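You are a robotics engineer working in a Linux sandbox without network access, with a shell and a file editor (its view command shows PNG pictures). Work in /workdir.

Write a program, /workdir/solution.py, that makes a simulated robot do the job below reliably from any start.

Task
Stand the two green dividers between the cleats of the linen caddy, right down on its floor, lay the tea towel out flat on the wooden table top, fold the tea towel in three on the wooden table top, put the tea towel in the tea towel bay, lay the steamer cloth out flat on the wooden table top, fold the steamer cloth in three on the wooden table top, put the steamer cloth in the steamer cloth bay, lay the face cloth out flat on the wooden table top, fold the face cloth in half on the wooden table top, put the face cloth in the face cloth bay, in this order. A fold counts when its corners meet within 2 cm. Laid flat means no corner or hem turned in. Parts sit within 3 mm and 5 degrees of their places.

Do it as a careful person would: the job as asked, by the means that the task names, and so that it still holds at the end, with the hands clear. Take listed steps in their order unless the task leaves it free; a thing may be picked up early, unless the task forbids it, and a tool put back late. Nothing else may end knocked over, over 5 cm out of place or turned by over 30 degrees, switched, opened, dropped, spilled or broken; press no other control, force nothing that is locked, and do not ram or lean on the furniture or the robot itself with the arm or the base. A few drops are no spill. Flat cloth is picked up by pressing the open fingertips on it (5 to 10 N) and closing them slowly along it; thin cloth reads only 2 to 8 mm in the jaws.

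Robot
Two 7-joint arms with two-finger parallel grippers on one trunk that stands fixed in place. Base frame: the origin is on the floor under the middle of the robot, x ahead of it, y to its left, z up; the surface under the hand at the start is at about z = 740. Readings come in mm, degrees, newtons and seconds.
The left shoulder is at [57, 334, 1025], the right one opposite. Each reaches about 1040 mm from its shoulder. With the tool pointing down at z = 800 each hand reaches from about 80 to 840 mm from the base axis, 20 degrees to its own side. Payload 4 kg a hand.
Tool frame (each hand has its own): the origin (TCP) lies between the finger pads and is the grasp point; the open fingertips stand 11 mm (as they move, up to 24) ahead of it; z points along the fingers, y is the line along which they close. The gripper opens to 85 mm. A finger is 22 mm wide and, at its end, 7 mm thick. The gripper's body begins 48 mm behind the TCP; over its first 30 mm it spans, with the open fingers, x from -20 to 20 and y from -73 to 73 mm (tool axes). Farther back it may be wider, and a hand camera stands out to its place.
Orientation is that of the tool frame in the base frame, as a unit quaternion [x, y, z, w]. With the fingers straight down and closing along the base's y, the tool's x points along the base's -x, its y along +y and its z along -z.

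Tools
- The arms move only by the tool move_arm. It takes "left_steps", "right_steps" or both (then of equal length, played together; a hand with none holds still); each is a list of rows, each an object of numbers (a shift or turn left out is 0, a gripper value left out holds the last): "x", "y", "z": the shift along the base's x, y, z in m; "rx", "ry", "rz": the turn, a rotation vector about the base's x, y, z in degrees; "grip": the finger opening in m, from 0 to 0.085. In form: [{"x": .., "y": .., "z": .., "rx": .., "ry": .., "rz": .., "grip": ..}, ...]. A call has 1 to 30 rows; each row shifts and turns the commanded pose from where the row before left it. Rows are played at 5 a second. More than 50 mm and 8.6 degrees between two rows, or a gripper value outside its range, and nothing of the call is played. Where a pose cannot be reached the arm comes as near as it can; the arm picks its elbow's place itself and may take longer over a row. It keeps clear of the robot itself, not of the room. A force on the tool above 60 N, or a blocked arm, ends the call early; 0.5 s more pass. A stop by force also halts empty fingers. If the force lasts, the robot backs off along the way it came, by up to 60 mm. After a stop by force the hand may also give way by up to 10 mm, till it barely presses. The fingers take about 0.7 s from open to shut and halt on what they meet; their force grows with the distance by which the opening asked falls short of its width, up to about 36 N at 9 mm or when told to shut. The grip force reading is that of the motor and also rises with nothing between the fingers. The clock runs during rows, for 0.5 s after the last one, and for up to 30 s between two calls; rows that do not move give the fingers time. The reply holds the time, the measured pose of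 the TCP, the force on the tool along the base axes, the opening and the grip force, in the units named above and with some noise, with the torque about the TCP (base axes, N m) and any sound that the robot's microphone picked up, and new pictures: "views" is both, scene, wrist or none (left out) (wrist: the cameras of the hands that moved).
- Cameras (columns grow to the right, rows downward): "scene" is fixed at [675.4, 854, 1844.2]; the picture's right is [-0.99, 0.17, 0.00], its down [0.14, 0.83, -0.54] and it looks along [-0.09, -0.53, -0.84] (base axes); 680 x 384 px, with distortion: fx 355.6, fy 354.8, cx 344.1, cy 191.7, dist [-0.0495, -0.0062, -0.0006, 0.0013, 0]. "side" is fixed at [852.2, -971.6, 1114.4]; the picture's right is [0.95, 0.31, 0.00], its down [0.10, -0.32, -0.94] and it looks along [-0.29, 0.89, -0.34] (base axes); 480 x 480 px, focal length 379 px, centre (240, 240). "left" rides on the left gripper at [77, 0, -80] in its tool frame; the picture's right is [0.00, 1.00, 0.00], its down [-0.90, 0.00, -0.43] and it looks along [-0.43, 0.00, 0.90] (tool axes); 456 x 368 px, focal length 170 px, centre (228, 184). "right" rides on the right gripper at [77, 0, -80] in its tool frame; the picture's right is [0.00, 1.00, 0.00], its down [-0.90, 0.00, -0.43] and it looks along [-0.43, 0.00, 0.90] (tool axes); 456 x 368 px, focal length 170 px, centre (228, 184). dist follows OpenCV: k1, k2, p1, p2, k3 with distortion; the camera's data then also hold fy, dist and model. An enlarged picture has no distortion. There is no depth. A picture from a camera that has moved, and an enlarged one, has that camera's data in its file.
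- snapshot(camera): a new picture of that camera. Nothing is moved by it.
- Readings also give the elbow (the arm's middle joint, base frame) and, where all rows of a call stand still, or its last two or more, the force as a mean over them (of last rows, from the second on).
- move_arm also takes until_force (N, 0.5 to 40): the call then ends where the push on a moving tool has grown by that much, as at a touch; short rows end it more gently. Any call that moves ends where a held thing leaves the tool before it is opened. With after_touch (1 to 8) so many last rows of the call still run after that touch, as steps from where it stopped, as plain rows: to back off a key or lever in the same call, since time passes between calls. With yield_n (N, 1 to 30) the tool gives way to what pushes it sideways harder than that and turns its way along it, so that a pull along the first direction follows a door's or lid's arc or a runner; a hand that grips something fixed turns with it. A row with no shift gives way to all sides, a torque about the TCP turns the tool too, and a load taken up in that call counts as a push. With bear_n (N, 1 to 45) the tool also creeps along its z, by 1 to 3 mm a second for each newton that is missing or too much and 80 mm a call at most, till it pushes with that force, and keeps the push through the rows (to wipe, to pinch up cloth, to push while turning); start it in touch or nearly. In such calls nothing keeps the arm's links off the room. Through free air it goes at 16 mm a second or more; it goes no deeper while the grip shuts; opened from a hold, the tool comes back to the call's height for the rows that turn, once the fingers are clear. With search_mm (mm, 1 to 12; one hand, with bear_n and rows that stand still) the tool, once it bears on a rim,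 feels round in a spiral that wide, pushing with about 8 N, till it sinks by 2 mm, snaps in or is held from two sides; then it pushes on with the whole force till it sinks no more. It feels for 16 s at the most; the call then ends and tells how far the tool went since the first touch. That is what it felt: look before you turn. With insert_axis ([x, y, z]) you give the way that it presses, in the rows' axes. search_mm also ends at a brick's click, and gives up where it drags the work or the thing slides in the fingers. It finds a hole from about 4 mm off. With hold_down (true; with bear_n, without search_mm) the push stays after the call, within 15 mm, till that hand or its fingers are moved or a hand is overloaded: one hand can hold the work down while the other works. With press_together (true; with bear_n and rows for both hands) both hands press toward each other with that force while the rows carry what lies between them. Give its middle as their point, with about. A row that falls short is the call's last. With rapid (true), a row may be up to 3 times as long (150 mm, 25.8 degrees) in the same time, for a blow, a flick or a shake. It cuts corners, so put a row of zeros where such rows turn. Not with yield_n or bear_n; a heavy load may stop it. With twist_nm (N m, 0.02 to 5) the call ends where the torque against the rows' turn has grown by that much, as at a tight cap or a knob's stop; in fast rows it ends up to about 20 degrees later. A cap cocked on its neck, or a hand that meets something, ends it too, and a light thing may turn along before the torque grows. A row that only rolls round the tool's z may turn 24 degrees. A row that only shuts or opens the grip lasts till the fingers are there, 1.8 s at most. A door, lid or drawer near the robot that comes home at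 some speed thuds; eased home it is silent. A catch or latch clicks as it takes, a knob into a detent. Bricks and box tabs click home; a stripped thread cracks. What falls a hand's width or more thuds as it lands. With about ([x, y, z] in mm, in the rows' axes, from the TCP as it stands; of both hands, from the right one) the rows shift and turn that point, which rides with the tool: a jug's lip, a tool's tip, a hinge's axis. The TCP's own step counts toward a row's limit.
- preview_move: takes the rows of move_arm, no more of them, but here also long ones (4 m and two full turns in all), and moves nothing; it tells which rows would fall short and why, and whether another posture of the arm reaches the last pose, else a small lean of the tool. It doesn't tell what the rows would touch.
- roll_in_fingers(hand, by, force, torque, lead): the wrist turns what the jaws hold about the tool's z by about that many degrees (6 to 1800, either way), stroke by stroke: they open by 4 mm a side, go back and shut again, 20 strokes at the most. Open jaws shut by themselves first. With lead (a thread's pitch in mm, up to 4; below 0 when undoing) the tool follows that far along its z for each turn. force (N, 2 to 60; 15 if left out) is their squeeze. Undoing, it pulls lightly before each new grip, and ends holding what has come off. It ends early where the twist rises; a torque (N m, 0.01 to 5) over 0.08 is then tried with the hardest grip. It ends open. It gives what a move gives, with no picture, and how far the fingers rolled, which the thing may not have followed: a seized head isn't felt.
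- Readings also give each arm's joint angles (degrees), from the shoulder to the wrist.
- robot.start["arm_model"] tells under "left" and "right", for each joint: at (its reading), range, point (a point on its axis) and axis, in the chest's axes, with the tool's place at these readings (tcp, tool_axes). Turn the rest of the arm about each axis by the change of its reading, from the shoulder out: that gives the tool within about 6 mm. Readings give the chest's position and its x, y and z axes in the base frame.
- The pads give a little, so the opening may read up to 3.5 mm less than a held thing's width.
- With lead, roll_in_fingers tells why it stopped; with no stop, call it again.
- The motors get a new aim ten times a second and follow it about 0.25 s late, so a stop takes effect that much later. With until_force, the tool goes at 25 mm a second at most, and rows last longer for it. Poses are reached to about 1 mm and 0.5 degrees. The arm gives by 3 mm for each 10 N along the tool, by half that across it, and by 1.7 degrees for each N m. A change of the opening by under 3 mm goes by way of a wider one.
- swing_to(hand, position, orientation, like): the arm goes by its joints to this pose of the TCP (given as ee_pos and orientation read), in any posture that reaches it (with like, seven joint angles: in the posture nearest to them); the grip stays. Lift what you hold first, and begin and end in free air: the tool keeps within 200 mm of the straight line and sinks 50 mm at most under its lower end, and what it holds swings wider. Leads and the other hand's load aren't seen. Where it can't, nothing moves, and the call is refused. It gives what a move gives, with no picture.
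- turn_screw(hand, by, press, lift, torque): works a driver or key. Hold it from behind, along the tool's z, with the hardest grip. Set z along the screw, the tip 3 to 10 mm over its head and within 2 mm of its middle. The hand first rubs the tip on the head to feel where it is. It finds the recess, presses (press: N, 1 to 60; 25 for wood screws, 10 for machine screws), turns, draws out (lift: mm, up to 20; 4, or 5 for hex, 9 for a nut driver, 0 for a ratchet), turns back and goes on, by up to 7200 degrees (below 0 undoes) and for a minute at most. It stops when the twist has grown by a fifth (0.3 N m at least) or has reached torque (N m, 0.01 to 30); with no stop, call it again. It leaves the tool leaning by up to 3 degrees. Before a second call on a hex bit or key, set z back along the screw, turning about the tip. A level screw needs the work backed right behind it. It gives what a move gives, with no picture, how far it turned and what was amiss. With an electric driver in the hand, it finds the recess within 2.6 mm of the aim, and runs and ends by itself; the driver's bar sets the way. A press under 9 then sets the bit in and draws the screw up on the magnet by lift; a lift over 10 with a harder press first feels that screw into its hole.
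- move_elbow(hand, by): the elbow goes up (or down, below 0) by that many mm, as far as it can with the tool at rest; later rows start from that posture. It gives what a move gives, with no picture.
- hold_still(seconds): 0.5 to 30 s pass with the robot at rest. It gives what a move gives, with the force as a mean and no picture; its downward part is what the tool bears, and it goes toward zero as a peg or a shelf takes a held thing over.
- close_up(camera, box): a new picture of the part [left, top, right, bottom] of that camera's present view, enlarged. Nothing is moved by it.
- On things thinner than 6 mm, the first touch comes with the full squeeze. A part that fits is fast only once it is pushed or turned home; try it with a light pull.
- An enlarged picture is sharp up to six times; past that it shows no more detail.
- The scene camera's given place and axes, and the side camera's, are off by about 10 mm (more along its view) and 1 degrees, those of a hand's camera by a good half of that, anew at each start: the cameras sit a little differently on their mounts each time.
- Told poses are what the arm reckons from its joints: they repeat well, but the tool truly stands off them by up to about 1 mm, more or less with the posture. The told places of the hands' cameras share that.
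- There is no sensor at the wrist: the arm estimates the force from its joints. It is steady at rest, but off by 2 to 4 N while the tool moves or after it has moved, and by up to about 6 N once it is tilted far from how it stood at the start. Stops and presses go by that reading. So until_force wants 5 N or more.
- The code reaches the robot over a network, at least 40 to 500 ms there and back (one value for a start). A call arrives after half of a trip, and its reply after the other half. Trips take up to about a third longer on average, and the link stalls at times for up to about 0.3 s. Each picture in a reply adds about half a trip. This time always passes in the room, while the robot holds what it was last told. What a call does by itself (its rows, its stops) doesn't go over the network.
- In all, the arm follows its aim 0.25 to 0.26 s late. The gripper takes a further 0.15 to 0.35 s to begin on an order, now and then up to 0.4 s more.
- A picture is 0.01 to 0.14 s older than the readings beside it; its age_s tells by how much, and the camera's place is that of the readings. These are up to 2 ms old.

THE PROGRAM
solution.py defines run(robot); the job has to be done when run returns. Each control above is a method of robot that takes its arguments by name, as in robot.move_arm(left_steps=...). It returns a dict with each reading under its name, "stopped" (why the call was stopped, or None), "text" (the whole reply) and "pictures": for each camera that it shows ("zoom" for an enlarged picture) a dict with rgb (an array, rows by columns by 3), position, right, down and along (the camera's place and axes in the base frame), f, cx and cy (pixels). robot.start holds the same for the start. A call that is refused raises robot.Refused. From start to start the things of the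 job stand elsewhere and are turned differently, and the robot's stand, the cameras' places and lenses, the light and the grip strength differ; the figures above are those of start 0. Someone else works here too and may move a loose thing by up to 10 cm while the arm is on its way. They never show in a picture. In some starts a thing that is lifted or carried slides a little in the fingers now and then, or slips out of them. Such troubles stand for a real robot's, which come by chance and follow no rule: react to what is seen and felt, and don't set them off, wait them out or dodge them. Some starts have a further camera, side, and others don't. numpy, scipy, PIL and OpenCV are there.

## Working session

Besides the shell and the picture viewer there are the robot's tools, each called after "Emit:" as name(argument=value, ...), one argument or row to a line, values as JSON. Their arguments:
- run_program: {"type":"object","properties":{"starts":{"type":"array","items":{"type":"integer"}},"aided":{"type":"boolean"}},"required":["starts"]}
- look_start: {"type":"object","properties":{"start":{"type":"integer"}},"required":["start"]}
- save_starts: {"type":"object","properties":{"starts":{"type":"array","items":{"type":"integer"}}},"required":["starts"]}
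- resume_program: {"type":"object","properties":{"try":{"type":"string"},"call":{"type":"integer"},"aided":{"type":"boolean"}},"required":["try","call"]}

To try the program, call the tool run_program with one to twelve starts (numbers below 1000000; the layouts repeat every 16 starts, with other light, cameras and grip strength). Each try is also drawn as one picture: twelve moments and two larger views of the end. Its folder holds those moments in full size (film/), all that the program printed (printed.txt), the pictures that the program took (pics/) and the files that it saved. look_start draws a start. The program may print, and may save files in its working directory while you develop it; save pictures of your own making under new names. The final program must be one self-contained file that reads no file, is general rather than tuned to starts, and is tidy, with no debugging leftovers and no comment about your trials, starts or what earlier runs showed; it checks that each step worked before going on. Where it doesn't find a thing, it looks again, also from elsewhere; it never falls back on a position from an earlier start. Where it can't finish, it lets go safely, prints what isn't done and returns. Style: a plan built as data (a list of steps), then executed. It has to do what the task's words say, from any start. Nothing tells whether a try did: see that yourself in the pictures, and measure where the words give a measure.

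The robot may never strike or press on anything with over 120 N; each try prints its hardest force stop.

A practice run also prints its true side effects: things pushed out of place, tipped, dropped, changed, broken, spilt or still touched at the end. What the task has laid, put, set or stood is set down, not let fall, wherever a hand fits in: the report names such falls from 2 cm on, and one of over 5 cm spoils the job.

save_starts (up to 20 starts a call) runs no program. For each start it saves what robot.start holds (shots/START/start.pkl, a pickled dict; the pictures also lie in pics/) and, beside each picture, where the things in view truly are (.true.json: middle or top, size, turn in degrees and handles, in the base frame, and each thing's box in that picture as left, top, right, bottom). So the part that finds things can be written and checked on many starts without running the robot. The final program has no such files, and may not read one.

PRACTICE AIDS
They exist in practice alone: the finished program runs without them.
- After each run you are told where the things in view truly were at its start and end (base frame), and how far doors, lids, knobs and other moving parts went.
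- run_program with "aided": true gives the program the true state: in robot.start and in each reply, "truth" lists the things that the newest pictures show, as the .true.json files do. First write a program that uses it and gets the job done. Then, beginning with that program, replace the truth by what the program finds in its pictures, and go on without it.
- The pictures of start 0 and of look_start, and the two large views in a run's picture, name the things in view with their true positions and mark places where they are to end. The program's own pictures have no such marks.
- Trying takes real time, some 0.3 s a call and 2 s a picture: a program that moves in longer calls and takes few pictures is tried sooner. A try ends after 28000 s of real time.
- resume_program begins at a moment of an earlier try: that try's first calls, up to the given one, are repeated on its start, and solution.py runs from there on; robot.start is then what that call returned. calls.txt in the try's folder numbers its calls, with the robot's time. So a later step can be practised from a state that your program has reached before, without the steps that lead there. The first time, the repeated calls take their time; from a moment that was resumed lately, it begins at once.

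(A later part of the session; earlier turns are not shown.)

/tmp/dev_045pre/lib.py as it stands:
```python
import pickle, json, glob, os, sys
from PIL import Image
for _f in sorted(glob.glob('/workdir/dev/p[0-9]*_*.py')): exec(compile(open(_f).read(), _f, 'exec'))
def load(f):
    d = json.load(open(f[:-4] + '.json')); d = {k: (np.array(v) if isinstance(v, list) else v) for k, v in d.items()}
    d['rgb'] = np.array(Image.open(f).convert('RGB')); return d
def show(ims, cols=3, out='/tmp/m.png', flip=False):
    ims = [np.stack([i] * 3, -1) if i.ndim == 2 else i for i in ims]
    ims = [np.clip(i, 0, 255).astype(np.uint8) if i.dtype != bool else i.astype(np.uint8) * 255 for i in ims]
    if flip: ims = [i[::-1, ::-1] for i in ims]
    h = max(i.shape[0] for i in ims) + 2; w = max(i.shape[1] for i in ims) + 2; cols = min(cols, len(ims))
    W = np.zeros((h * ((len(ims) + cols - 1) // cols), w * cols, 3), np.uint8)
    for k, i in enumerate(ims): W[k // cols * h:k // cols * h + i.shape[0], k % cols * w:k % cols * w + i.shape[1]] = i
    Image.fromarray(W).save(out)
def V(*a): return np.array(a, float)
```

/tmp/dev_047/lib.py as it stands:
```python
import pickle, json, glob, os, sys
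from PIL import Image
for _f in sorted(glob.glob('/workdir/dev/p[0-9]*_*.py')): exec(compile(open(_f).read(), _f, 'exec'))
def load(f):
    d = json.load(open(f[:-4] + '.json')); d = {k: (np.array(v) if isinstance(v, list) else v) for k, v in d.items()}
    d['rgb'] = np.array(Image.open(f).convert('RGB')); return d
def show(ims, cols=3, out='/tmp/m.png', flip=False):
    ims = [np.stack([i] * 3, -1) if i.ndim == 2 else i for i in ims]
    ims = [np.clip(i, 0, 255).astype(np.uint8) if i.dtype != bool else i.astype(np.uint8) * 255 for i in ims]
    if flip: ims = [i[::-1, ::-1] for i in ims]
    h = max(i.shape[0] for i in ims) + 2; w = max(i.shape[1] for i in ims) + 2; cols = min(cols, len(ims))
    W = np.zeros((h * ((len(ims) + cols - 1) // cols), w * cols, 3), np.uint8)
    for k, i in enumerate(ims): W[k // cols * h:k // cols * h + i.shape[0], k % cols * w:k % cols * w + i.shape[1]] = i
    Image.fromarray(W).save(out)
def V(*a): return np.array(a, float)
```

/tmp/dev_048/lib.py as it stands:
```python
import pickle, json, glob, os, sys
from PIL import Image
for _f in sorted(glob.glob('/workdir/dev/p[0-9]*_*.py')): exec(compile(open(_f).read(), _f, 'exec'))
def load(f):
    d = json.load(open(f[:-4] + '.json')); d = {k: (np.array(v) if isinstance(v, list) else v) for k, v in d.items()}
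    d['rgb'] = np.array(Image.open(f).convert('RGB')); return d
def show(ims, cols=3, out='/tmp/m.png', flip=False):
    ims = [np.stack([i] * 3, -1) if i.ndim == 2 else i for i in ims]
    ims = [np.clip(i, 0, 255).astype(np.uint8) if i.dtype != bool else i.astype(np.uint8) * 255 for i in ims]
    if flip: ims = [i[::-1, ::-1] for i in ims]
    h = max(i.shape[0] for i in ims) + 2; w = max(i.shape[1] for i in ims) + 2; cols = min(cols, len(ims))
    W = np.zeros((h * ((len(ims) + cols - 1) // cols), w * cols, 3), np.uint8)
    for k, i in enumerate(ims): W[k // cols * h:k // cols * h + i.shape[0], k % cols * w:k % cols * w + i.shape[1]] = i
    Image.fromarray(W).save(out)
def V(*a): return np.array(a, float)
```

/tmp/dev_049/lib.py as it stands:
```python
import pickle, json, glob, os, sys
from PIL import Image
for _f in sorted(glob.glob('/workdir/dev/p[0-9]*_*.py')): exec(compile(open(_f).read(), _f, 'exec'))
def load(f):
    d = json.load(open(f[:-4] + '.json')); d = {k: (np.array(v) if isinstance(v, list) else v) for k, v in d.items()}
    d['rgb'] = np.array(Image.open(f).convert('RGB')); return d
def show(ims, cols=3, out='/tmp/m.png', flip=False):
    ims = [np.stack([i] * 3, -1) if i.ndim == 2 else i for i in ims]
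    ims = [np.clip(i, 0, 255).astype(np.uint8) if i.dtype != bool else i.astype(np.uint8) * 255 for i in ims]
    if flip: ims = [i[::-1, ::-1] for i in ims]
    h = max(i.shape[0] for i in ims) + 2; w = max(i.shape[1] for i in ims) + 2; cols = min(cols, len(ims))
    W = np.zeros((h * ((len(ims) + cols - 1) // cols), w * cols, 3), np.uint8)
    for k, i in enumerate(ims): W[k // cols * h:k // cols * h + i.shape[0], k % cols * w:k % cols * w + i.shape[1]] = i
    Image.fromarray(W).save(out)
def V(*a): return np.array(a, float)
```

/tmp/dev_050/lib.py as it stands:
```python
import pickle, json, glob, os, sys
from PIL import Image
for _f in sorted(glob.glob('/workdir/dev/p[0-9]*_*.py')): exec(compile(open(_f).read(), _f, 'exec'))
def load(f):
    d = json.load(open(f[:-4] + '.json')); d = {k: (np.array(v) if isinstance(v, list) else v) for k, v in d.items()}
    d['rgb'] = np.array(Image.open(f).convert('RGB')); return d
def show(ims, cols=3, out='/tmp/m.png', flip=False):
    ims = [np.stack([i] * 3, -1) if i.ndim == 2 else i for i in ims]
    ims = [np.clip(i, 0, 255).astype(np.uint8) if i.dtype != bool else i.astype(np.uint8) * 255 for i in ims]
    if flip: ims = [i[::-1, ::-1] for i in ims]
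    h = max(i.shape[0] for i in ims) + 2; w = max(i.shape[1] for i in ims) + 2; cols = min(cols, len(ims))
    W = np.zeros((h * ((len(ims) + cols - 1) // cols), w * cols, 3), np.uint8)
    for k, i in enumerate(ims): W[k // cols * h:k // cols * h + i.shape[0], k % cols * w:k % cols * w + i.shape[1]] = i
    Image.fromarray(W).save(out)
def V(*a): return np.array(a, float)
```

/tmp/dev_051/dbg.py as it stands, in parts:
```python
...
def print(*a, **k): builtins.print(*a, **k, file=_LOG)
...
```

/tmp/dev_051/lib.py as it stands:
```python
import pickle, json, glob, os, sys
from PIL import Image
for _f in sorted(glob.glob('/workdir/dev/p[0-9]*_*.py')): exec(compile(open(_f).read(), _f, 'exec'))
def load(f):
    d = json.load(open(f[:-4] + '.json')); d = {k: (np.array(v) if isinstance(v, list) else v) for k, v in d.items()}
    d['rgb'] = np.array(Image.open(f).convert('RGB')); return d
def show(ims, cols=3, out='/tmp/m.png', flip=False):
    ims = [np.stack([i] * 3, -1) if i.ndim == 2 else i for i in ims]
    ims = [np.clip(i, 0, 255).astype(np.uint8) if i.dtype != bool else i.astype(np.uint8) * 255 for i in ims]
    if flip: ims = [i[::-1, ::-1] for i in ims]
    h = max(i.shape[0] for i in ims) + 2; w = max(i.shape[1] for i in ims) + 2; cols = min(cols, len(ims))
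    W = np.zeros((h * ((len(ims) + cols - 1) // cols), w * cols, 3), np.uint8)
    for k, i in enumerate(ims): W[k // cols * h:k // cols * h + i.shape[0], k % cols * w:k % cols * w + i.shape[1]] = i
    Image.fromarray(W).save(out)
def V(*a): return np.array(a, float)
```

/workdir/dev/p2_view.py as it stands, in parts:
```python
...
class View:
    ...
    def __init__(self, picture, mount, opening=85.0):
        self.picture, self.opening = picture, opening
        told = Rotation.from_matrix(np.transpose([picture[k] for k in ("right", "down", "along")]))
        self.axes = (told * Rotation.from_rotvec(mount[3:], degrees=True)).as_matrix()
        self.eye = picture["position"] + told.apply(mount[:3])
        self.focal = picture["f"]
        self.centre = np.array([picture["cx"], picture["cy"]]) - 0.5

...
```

View /workdir/runs/051_start154/film.png

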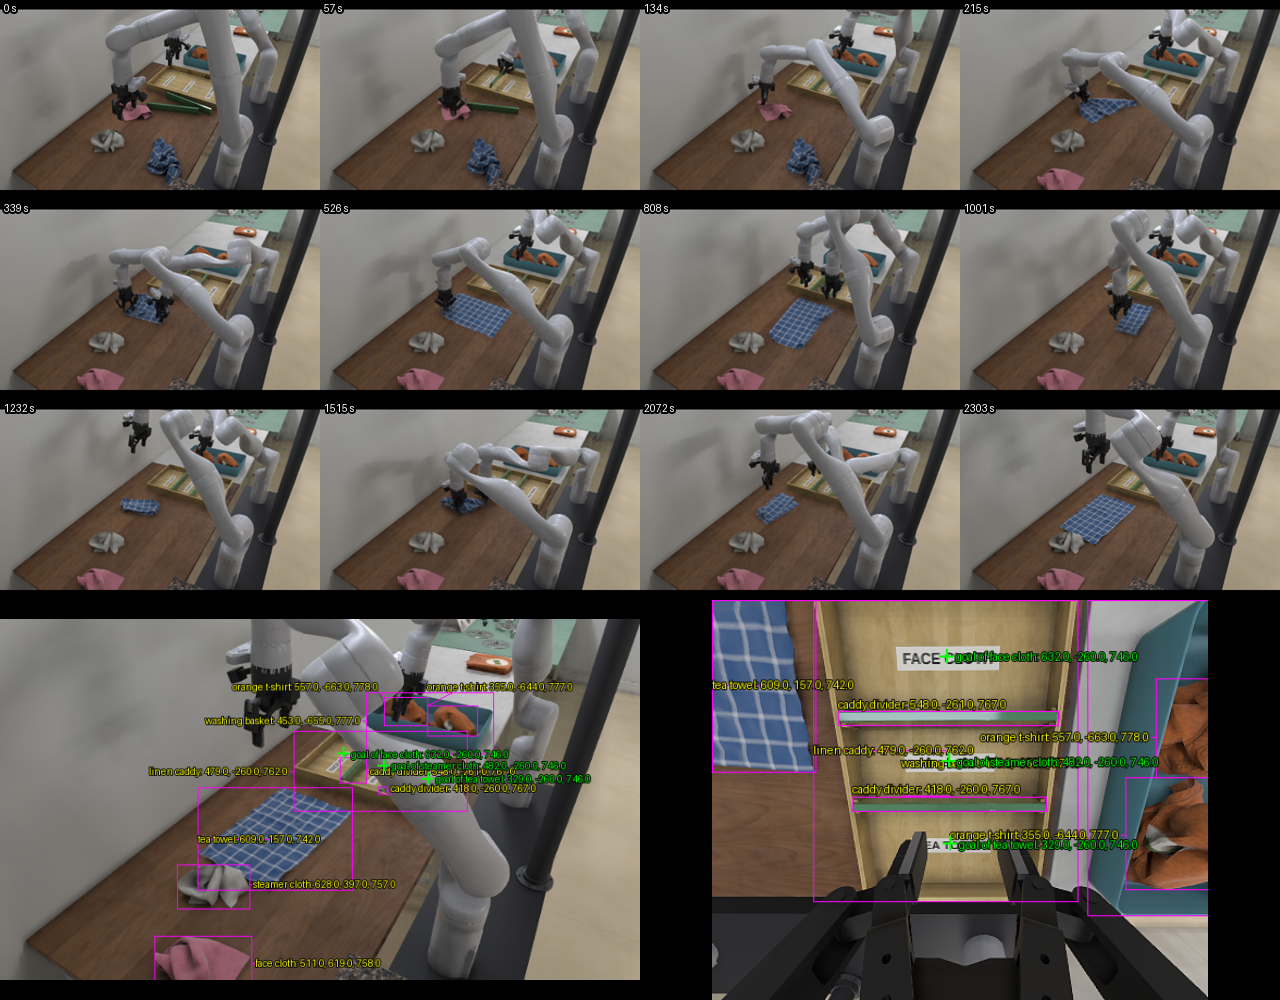

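View /workdir/runs/051_start155/film.png

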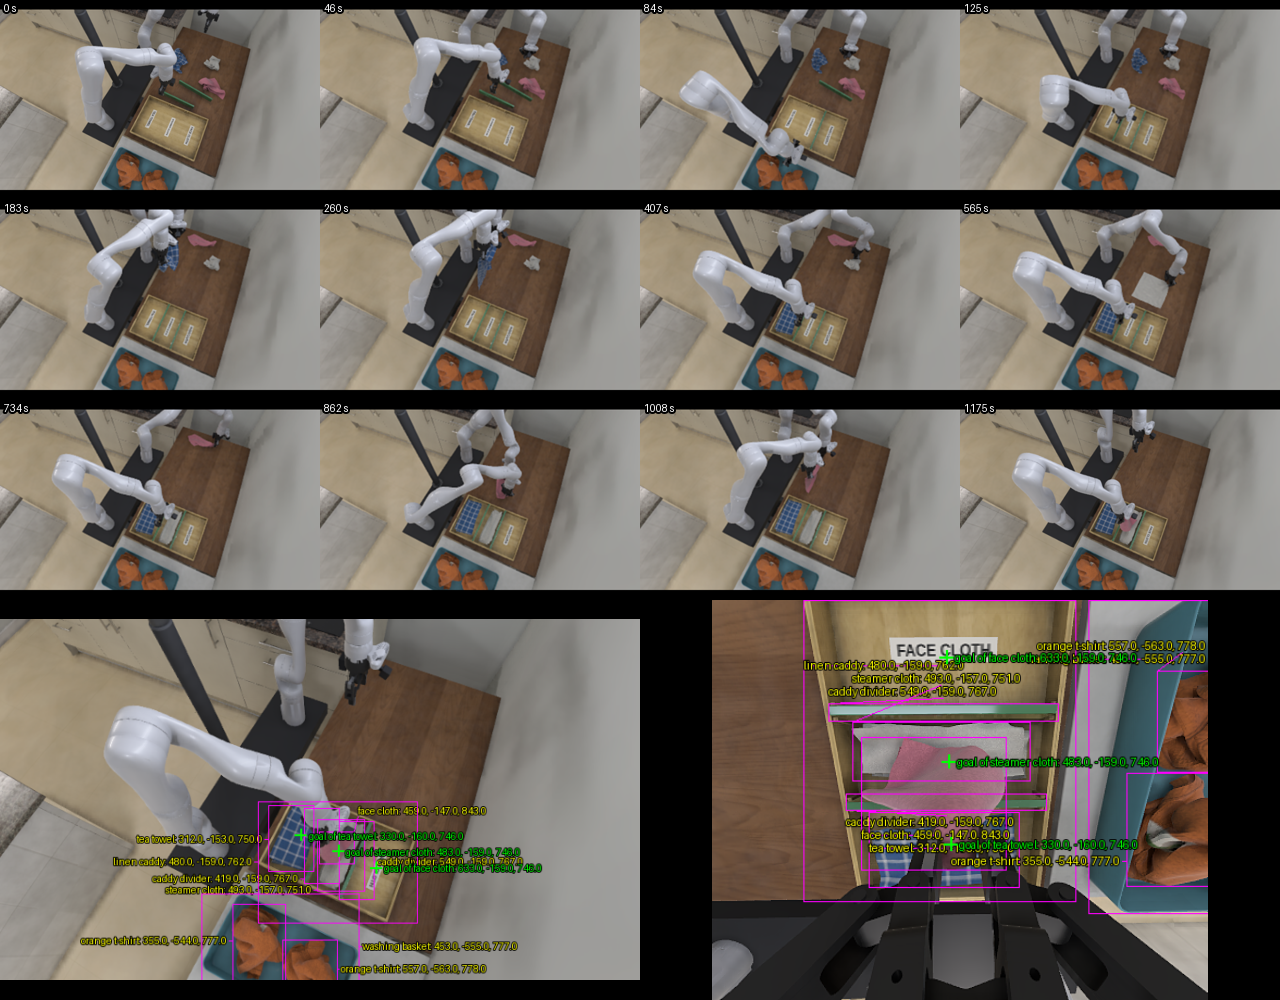

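```bash
cd /workdir; ls runs/051_start154/film runs/051_start155/film; python3 - <<'EOF'
import pickle,glob,numpy as np
f=sorted(glob.glob('/workdir/shots/*/start.pkl'))[0]
s=pickle.load(open(f,'rb'))
for h in ('left','right'):
    m=s['arm_model'][h]; print(h,m['range'],m['at'],np.round(m['axis'],2).tolist())
EOF
awk '$2>130 && $2<420' runs/051_start154/calls.txt | awk '{printf "%s:%s:%s ", $1,$2,substr($4,1,4)}'; echo; ls runs/051_start154/pics | grep png | head -90 | tr '\n' ' '; cat mk.sh; cat dev/r2*.py | head -60
```

```text
runs/051_start154/film:
00_0s.png
01_57s.png
02_134s.png
03_215s.png
04_339s.png
05_526s.png
06_808s.png
07_1001s.png
08_1232s.png
09_1515s.png
10_2072s.png
11_2303s.png

runs/051_start155/film:
00_0s.png
01_46s.png
02_84s.png
03_125s.png
04_183s.png
05_260s.png
06_407s.png
07_565s.png
08_734s.png
09_862s.png
10_1008s.png
11_1175s.png
left [[-175.0, 175.0], [-126.0, 126.0], [-175.0, 175.0], [2.0, 145.0], [-175.0, 175.0], [-117.0, 117.0], [-175.0, 175.0]] [-33.39, 27.15, -63.79, 87.49, 24.38, 80.72, 148.1] [[0.0, 0.0, -1.0], [-0.55, 0.83, 0.0], [0.38, 0.25, 0.89], [0.42, 0.81, -0.41], [0.84, -0.52, -0.16], [0.53, 0.85, -0.0], [-0.0, -0.0, -1.0]]
right [[-175.0, 175.0], [-126.0, 126.0], [-175.0, 175.0], [2.0, 145.0], [-175.0, 175.0], [-117.0, 117.0], [-175.0, 175.0]] [11.13, 34.71, -29.11, 67.0, 16.24, 82.14, 141.97] [[0.0, 0.0, 1.0], [-0.19, 0.98, 0.0], [-0.56, -0.11, -0.82], [-0.56, 0.78, 0.28], [-0.78, -0.61, 0.14], [-0.62, 0.79, 0.0], [0.0, -0.0, 1.0]]
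79:132.1:move 80:132.8:move 81:133.6:move 82:135.1:move 83:137.8:move 84:138.8:move 85:142.1:move 86:142.1:snap 87:144.5:move 88:144.6:snap 89:144.7:clos 90:149.1:move 91:149.2:snap 92:150.3:move 93:151.9:move 94:154.8:move 95:155.6:move 96:160.4:move 97:164.0:move 98:164.7:move 99:166.3:move 100:169.2:move 101:170.2:move 102:173.5:move 103:173.5:snap 104:175.8:move 105:175.8:snap 106:175.9:clos 107:179.8:move 108:182.9:move 109:182.9:snap 110:185.2:move 111:185.2:snap 112:185.3:clos 113:188.8:move 114:192.3:move 115:192.3:snap 116:194.6:move 117:194.6:snap 118:194.8:clos 119:198.2:move 120:198.3:snap 121:199.5:move 122:201.0:move 123:203.3:move 124:204.2:move 125:208.0:move 126:212.5:move 127:213.3:move 128:214.8:move 129:217.2:move 130:218.8:move 131:222.1:move 132:222.1:snap 133:222.3:clos 134:225.6:move 135:225.7:snap 136:225.8:snap 137:227.0:move 138:228.5:move 139:230.8:move 140:232.4:move 141:233.1:move 142:237.7:move 143:240.8:move 144:244.9:move 145:245.7:move 146:247.2:move 147:249.8:move 148:251.4:move 149:256.7:move 150:256.8:snap 151:258.2:move 152:258.3:snap 153:258.4:clos 154:262.3:move 155:262.3:snap 156:262.4:snap 157:263.6:move 158:265.1:move 159:267.5:move 160:268.2:move 161:270.4:move 162:271.9:move 163:273.9:move 164:276.0:move 165:278.9:move 166:279.0:snap 167:280.9:move 168:281.0:snap 169:281.1:clos 170:284.6:move 171:287.3:move 172:287.3:snap 173:289.3:move 174:289.4:snap 175:289.5:clos 176:292.9:move 177:295.4:move 178:295.5:snap 179:297.3:move 180:297.4:snap 181:297.5:clos 182:302.8:move 183:302.8:snap 184:302.9:snap 185:304.3:move 186:306.3:move 187:309.1:move 188:310.5:move 189:315.0:move 190:316.6:move 191:321.3:move 192:322.1:move 193:323.6:move 194:326.1:move 195:327.8:move 196:331.7:move 197:331.7:snap 198:331.8:clos 199:336.2:move 200:336.2:snap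 201:336.3:snap 202:337.5:move 203:339.1:move 204:341.4:move 205:343.7:move 206:344.4:move 207:348.4:move 208:350.4:move 209:354.5:move 210:355.2:move 211:356.8:move 212:359.3:move 213:360.3:move 214:364.8:move 215:364.9:snap 216:366.3:move 217:366.3:snap 218:366.4:clos 219:369.6:move 220:371.9:move 221:371.9:snap 222:374.9:move 223:375.0:snap 224:375.1:clos 225:380.6:move 226:380.6:snap 227:380.7:snap 228:382.0:move 229:383.6:move 230:386.5:move 231:388.9:move 232:389.6:move 233:393.3:move 234:395.3:move 235:399.2:move 236:400.0:move 237:401.5:move 238:404.1:move 239:405.8:move 240:409.6:move 241:409.7:snap 242:412.3:move 243:412.3:snap 244:412.5:clos 245:415.0:move 246:415.0:snap 247:416.2:move 248:417.8:move 
000_left.png 000_right.png 000_scene.png 000_side.png 005_left.png 006_right.png 008_left.png 009_right.png 012_left.png 013_right.png 015_left.png 016_right.png 023_right.png 024_right.png 026_right.png 029_right.png 030_zoom.png 033_right.png 047_right.png 054_right.png 055_right.png 057_right.png 060_right.png 061_zoom.png 064_right.png 081_right.png 087_left.png 090_left.png 091_zoom.png 093_left.png 1000_left.png 1002_left.png 1003_zoom.png 1005_left.png 1006_right.png 1021_left.png 1023_left.png 1024_zoom.png 1027_left.png 1029_left.png 1030_zoom.png 1032_left.png 1033_right.png 1048_left.png 1050_left.png 1051_zoom.png 1053_left.png 1054_right.png 1068_left.png 1069_zoom.png 1071_right.png 1072_left.png 107_left.png 1086_left.png 1087_zoom.png 1089_left.png 1090_right.png 109_left.png 1101_left.png 1103_left.png 1104_zoom.png 1106_left.png 1107_right.png 110_zoom.png 1120_left.png 1122_left.png 1123_zoom.png 1125_left.png 1126_right.png 112_left.png 1141_left.png 1143_left.png 1144_zoom.png 1146_right.png 1147_left.png 1157_left.png 1158_zoom.png 1165_left.png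 1166_zoom.png 1169_right.png 1170_left.png 1184_left.png 1185_zoom.png 1187_left.png 1188_zoom.png 1190_right.png 1191_left.png 1200_left.png 1201_zoom.png 1203_right.png #!/bin/sh
cd /workdir; rm -rf /tmp/var; mkdir /tmp/var; F=""; for f in "$@"; do F="$F dev/$f.py"; done; cat dev/p[0-9]_*.py dev/dbg.py $F > solution.py; python3 -m py_compile solution.py && wc -l solution.py

import traceback
DATA = []; T_END = 1050; STATE = dict(step='', variant=None)
def truth_line(robot, name):
    if name not in robot.truth: return ''
    t = robot.truth[name][0]; c = np.array(t['own_corners'])
    return '%s open %.2f top %d sides %s' % (c.astype(int).tolist(), t['lies_open'], t['top_z'], [round(length(c[k] - c[k - 1])) for k in range(4)])
def record(bench, cloth, s, hand):
    DATA.append(dict(name=cloth.name, pic=s.plan.view.picture, mount=bench.mount[hand], truth=bench.robot.truth.get(cloth.name, [None])[0], low=s.plan.low, high=s.plan.low + np.array(s.mask.shape) * 0.8, z=s.plan.z - cloth.thickness,
                     table=(bench.low, bench.high), caddy=tuple(bench.caddy), lay=bench.last_lay.get(cloth) and tuple(bench.last_lay[cloth]), n=bench.robot.n, acts=[], step=STATE['step'], variant=STATE['variant'], bay=hand == 'right'))
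    STATE['variant'] = None
    pickle.dump(DATA, open('looks.pkl', 'wb'))
    print('LOOK', len(DATA) - 1, STATE['step'], cloth.name, 'area %.2f' % (s.area / cloth.length / cloth.width), 'sides', np.round(s.sides), 'fault', [round(f.depth) for f in turned_in(s)], truth_line(bench.robot, cloth.name))
class Enough(BaseException): pass
_find = find_cloth
def find_cloth(bench, cloth):
    if bench.robot.clock > T_END: raise Enough()
    s = _find(bench, cloth); record(bench, cloth, s, 'left'); return s
_inbay = look_into
def look_into(bench, cloth, bay):
    s = _inbay(bench, cloth, bay)
    if s: record(bench, cloth, s, 'right')
    return s
_stroke = Grip.stroke
_take = Grip.take
def take(self, *a):
    _take(self, *a); print('NOTE grip', [(self.arms.opening(h), round(self.arms.state[h + '_finger_force'])) for h in self.fingers])
Grip.take = take
_reseat = Grip.reseat
def reseat(self, most):
    a = [self.arms.opening(h) for h in self.fingers]; _reseat(self, most); print('NOTE reseat', a, [(self.arms.opening(h), round(self.arms.state[h + '_finger_force'])) for h in self.fingers])
Grip.reseat = reseat
def stroke(self, openings, height, force, *more):
    kind = 'take' if openings[0] > 0 else 'out' if self.bite.tilt < 0 else 'unpinch'
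    print('STROKE', kind, [(h, np.round(f.hold.xy).tolist(), round(f.yaw), round(math.degrees(math.acos(min(1, -self.touches[h].pose.rot.apply(UP)[2]))))) for h, f in self.fingers.items()], 'turn', round(self.route[-1].turn), 'end', np.round(self.route[-1].xy), 'cost', round(self.cost))
    _stroke(self, openings, height, force, *more)
    if kind == 'unpinch': return
    if DATA: DATA[-1]['acts'].append(([(h, f.place, f.inward) for h, f in self.fingers.items()], self.bite.opening, [self.arms.opening(h) for h in self.fingers])); DATA[-1]['bite'] = tuple(self.bite) + (CORNER_DEPTH,); DATA[-1].setdefault('op', STATE.get('op')); pickle.dump(DATA, open('looks.pkl', 'wb'))
    print('OPEN', STATE.get('op'), [self.arms.opening(h) for h in self.fingers], STATE.get('pinch', ''))
Grip.stroke = stroke
def tagged(name):
    f = globals()[name]
    def g(*a, **k):
        STATE['op'] = name; return f(*a, **k)
    g.__name__ = name; globals()[name] = g
for _n in 'hang_by_tip hang_by_hem stroke_out pinch_out take_out turn_over'.split(): tagged(_n)
_stretch = Grip.stretch
def stretch(self, station, most):
    a = self.span(); s = _stretch(self, station, most); print('SPAN', round(a), round(s)); return s
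Grip.stretch = stretch
#VARIANT
def logged(step):
    def action(bench, *a):
        STATE['step'] = STATE['op'] = step.action.__name__
        try: step.action(bench, *a)
        except Trouble as e: print('TROUBLE', type(e).__name__, round(bench.robot.clock), step.words, e); STATE['trail'] = STATE.get('trail', '') + '!'; raise
        print('DONE', round(bench.robot.clock), step.words); STATE['trail'] = STATE.get('trail', '') + dict(survey='s', seat_divider='d', lay_flat='L', fold='F', stow='P')[step.action.__name__]
    return step._replace(action=action)
PLAN = [logged(s) for s in PLAN]
_run = run
```

```bash
cd /workdir; python3 - <<'EOF'
import sys; sys.path.insert(0,'dev')
from lib import *
fs=sorted(glob.glob('runs/051_start154/film/*'))
ims=[np.array(Image.open(f).convert('RGB')) for f in fs]
print(fs,[i.shape for i in ims])
show([ims[k] for k in (3,4,5,6,9,10)],2)
EOF
```

```text
['runs/051_start154/film/00_0s.png', 'runs/051_start154/film/01_57s.png', 'runs/051_start154/film/02_134s.png', 'runs/051_start154/film/03_215s.png', 'runs/051_start154/film/04_339s.png', 'runs/051_start154/film/05_526s.png', 'runs/051_start154/film/06_808s.png', 'runs/051_start154/film/07_1001s.png', 'runs/051_start154/film/08_1232s.png', 'runs/051_start154/film/09_1515s.png', 'runs/051_start154/film/10_2072s.png', 'runs/051_start154/film/11_2303s.png'] [(400, 640, 3), (400, 640, 3), (400, 640, 3), (400, 640, 3), (400, 640, 3), (400, 640, 3), (400, 640, 3), (400, 640, 3), (400, 640, 3), (400, 640, 3), (400, 640, 3), (400, 640, 3)]
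```

View /tmp/m.png

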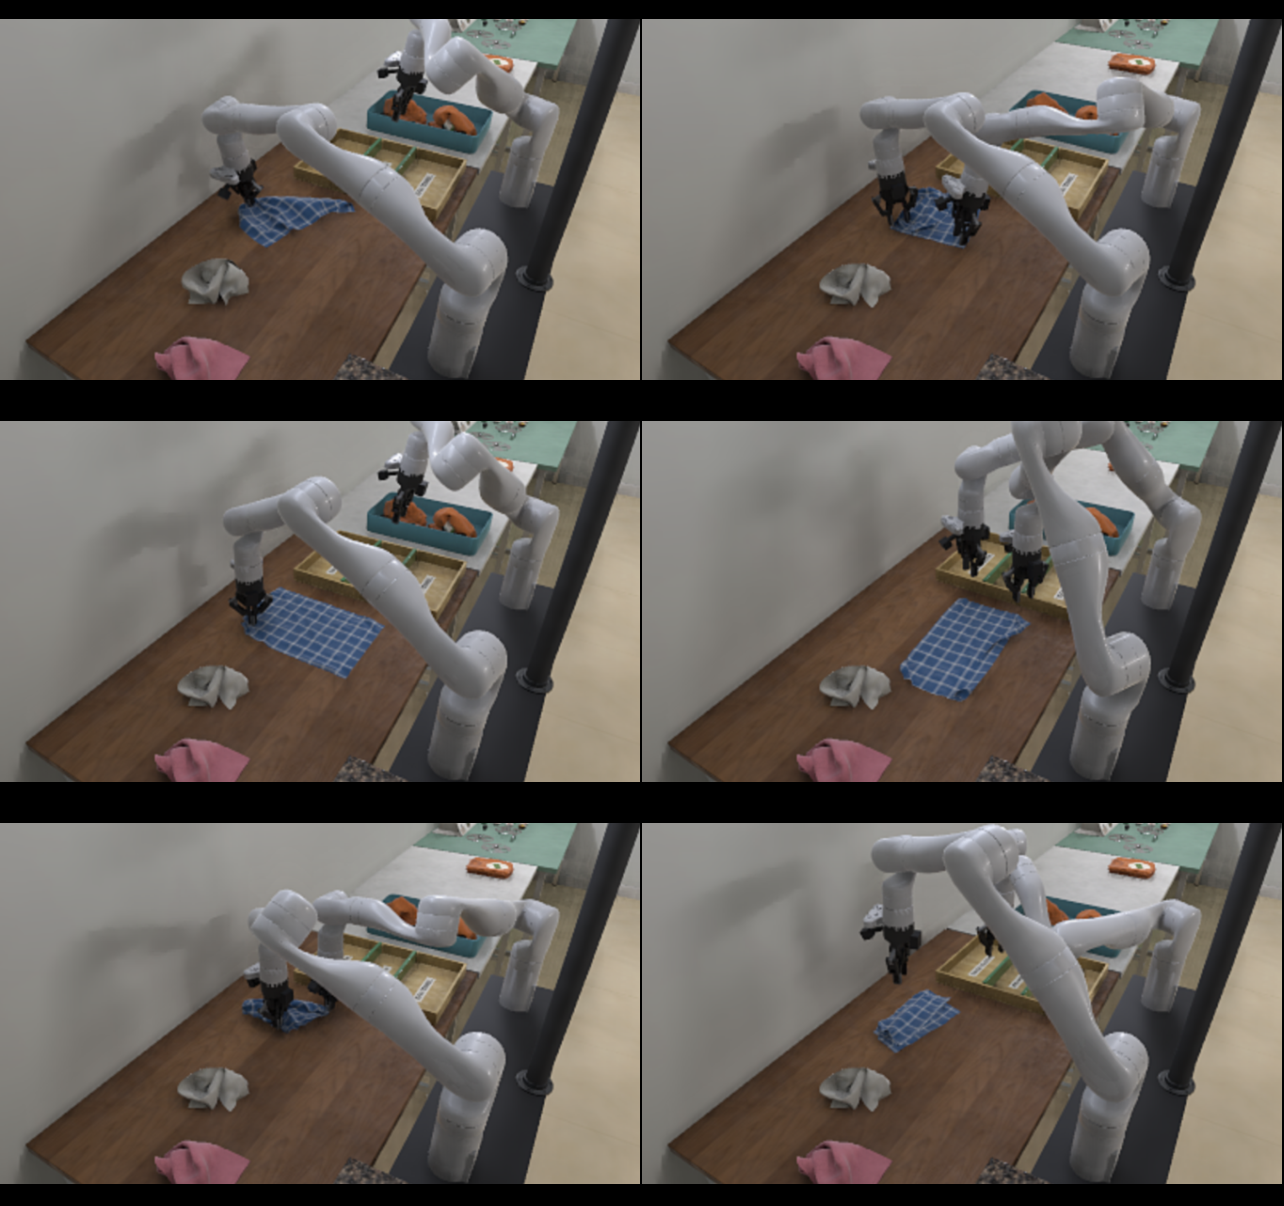

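```bash
cd /workdir; python3 - <<'EOF'
import sys; sys.path.insert(0,'dev')
from lib import *
def pics(s): return sorted(glob.glob('runs/051_start%d/pics/*.png'%s), key=lambda f:int(os.path.basename(f).split('_')[0]))
ims=[]
for s in (152,153,156,157,158,159,160,161,162,163):
    fs=[f for f in pics(s) if f.endswith('right.png')]
    # last view from above the caddy's middle
    best=None
    for f in fs:
        p=load(f)
        if abs(p['position'][2]-1080)<8 and abs(p['right'][1])<0.3 and p['position'][1]<-50: best=f
    im=load(best)['rgb'].copy()[20:300,60:400]; im=cv2.resize(im,None,fx=1.25,fy=1.25,interpolation=cv2.INTER_CUBIC)
    cv2.putText(im,'%d %s'%(s,os.path.basename(best)),(5,20),0,0.6,(255,255,0),2); ims.append(im)
show(ims,3,'/tmp/m.png')
fs=pics(155); print([os.path.basename(f) for f in fs if 480<int(os.path.basename(f).split('_')[0])<600])
EOF
awk '$2>1005 && $2<1075' runs/051_start155/calls.txt | awk '{printf "%s:%s:%s ", $1,$2,substr($4,1,4)}'
```

```text
['482_right.png', '483_left.png', '498_left.png', '500_left.png', '501_zoom.png', '503_left.png', '504_right.png', '518_left.png', '519_zoom.png', '521_right.png', '522_left.png', '533_left.png', '535_left.png', '536_zoom.png', '538_right.png', '539_left.png', '555_left.png', '556_zoom.png', '558_left.png', '559_right.png', '575_left.png', '576_zoom.png', '578_right.png', '579_left.png', '595_left.png', '596_zoom.png', '598_left.png', '599_right.png']
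570:1006.0:move 571:1008.0:move 572:1010.8:move 573:1011.6:move 574:1013.3:move 575:1016.3:move 576:1017.3:move 577:1020.3:move 578:1020.4:snap 579:1020.5:clos 580:1022.5:move 581:1022.6:snap 582:1022.8:clos 583:1027.0:move 584:1027.1:snap 585:1027.3:snap 586:1028.5:move 587:1030.2:move 588:1033.5:move 589:1036.7:move 590:1038.3:move 591:1039.0:move 592:1043.4:move 593:1045.5:move 594:1049.7:move 595:1049.8:snap 596:1052.1:move 597:1052.2:snap 598:1054.6:move 599:1054.7:snap 600:1058.0:move 601:1058.1:snap 602:1060.5:move 603:1060.5:snap 604:1062.1:move 605:1062.2:snap 606:1064.7:move 607:1064.8:snap 608:1067.2:move 609:1067.4:snap 610:1070.8:move 611:1070.9:snap 612:1073.4:move 613:1073.5:snap 
```

View /tmp/m.png

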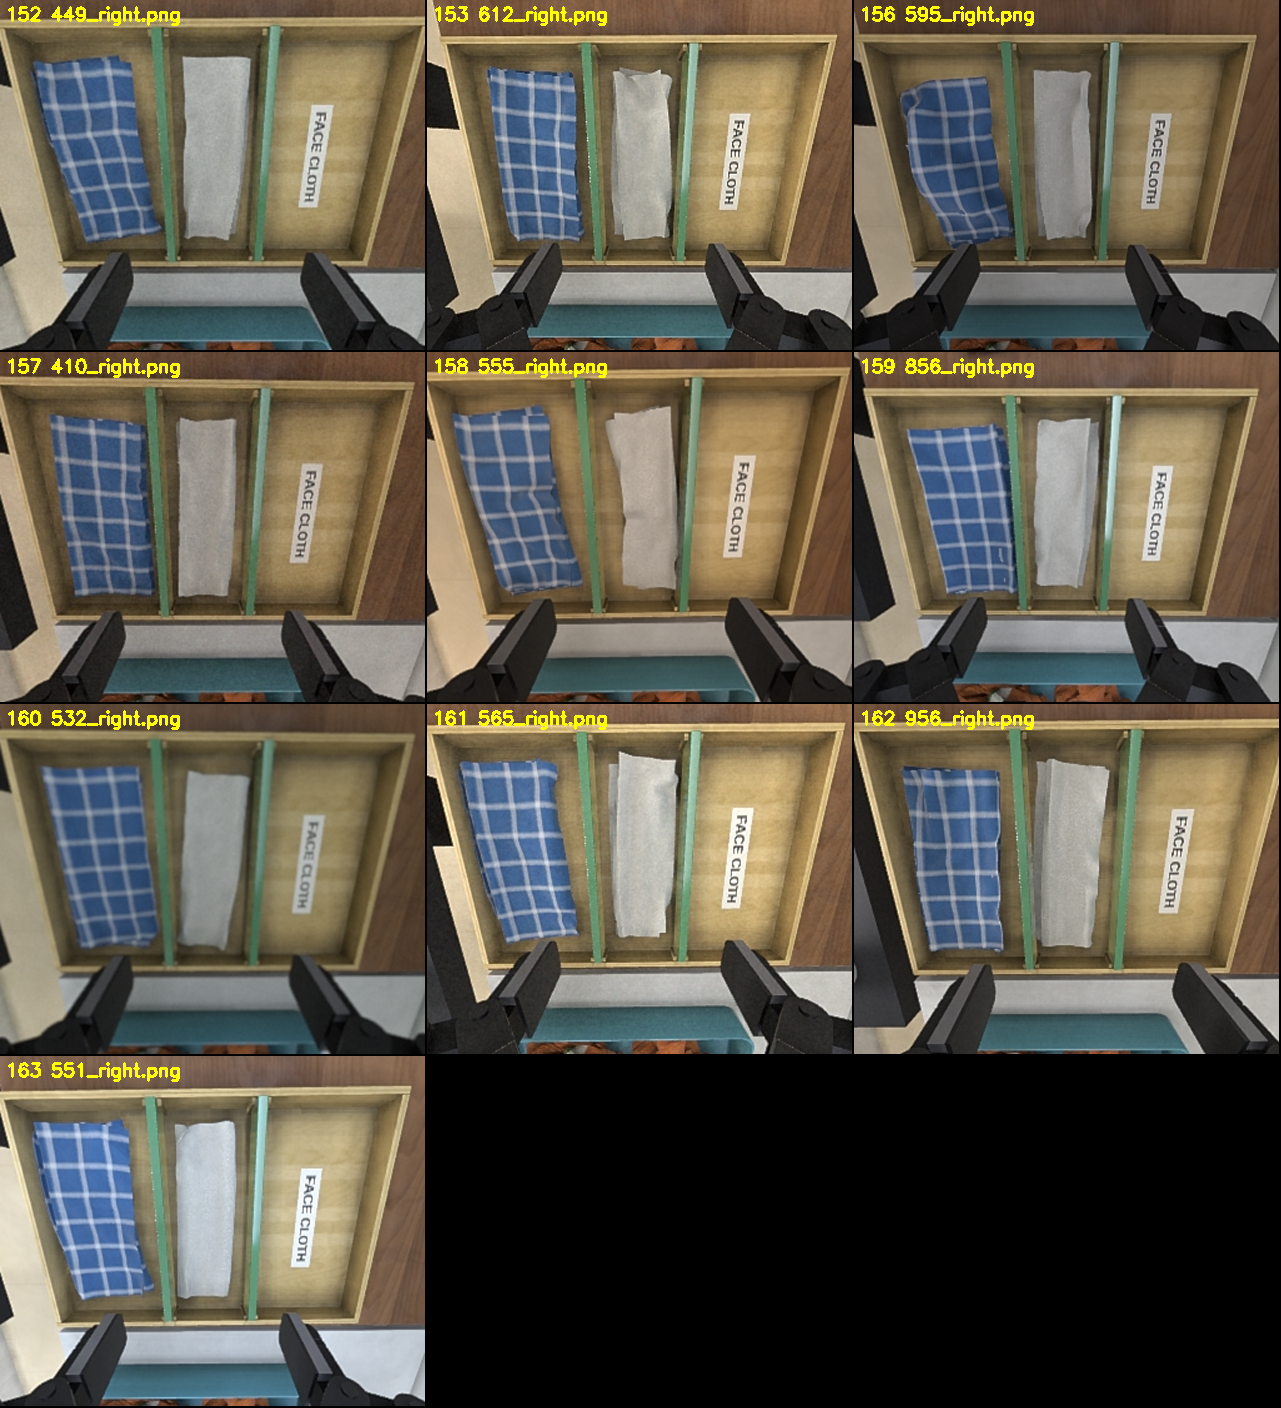

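```bash
cd /workdir; cat > dev/an30.py <<'EOF'
import sys; sys.path.insert(0,'/workdir/dev')
from lib import *
def pics(s,run='051'): return sorted(glob.glob('/workdir/runs/%s_start%d/pics/*.png'%(run,s)), key=lambda f:int(os.path.basename(f).split('_')[0]))
def tile(f,size=(420,340)):
    im=cv2.resize(load(f)['rgb'],size); cv2.putText(im,f.split('start')[1][:3]+' '+os.path.basename(f),(5,20),0,0.6,(255,255,0),2); return im
def bay_looks(s,run='051'):
    out=[]
    for f in pics(s,run):
        if f.endswith('zoom.png'):
            p=load(f)
            if abs(p['position'][2]-1100)<12 and p['position'][1]<-50 and abs(p['right'][0])>0.8: out.append(f)
    return out
EOF
python3 - <<'EOF'
exec(open('/workdir/dev/an30.py').read())
fs=[f for f in pics(155) if 604<int(os.path.basename(f).split('_')[0])<640]; print([os.path.basename(f) for f in fs])
b=bay_looks(156); print([os.path.basename(f) for f in b])
ims=[tile(f) for f in fs[:5]]
ims.append(cv2.resize(np.array(Image.open('/workdir/runs/051_start155/film/11_1175s.png').convert('RGB'))[150:350,230:480],(420,340),interpolation=cv2.INTER_CUBIC))
ims+=[tile(f) for f in b[:6]]
show(ims,3)
for s in range(152,164): print(s,[os.path.basename(f)[:-9] for f in bay_looks(s)])
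EOF
```

```text
['614_left.png', '615_zoom.png', '617_right.png', '618_left.png', '633_left.png', '634_zoom.png', '636_left.png', '637_zoom.png', '639_right.png']
['280_zoom.png', '287_zoom.png', '292_zoom.png', '405_zoom.png', '518_zoom.png', '614_zoom.png']
152 ['247', '255', '352', '468']
153 ['277', '281', '400', '514', '632']
154 []
155 ['239', '248', '456']
156 ['280', '287', '292', '405', '518', '614']
157 ['238', '318', '430']
158 ['308', '317', '449', '456', '574']
159 ['215', '223', '436', '440', '643', '875', '882', '889']
160 ['311', '426', '553']
161 ['280', '287', '437', '585']
162 ['500', '507', '821', '828', '976']
163 ['277', '284', '447', '572']
```

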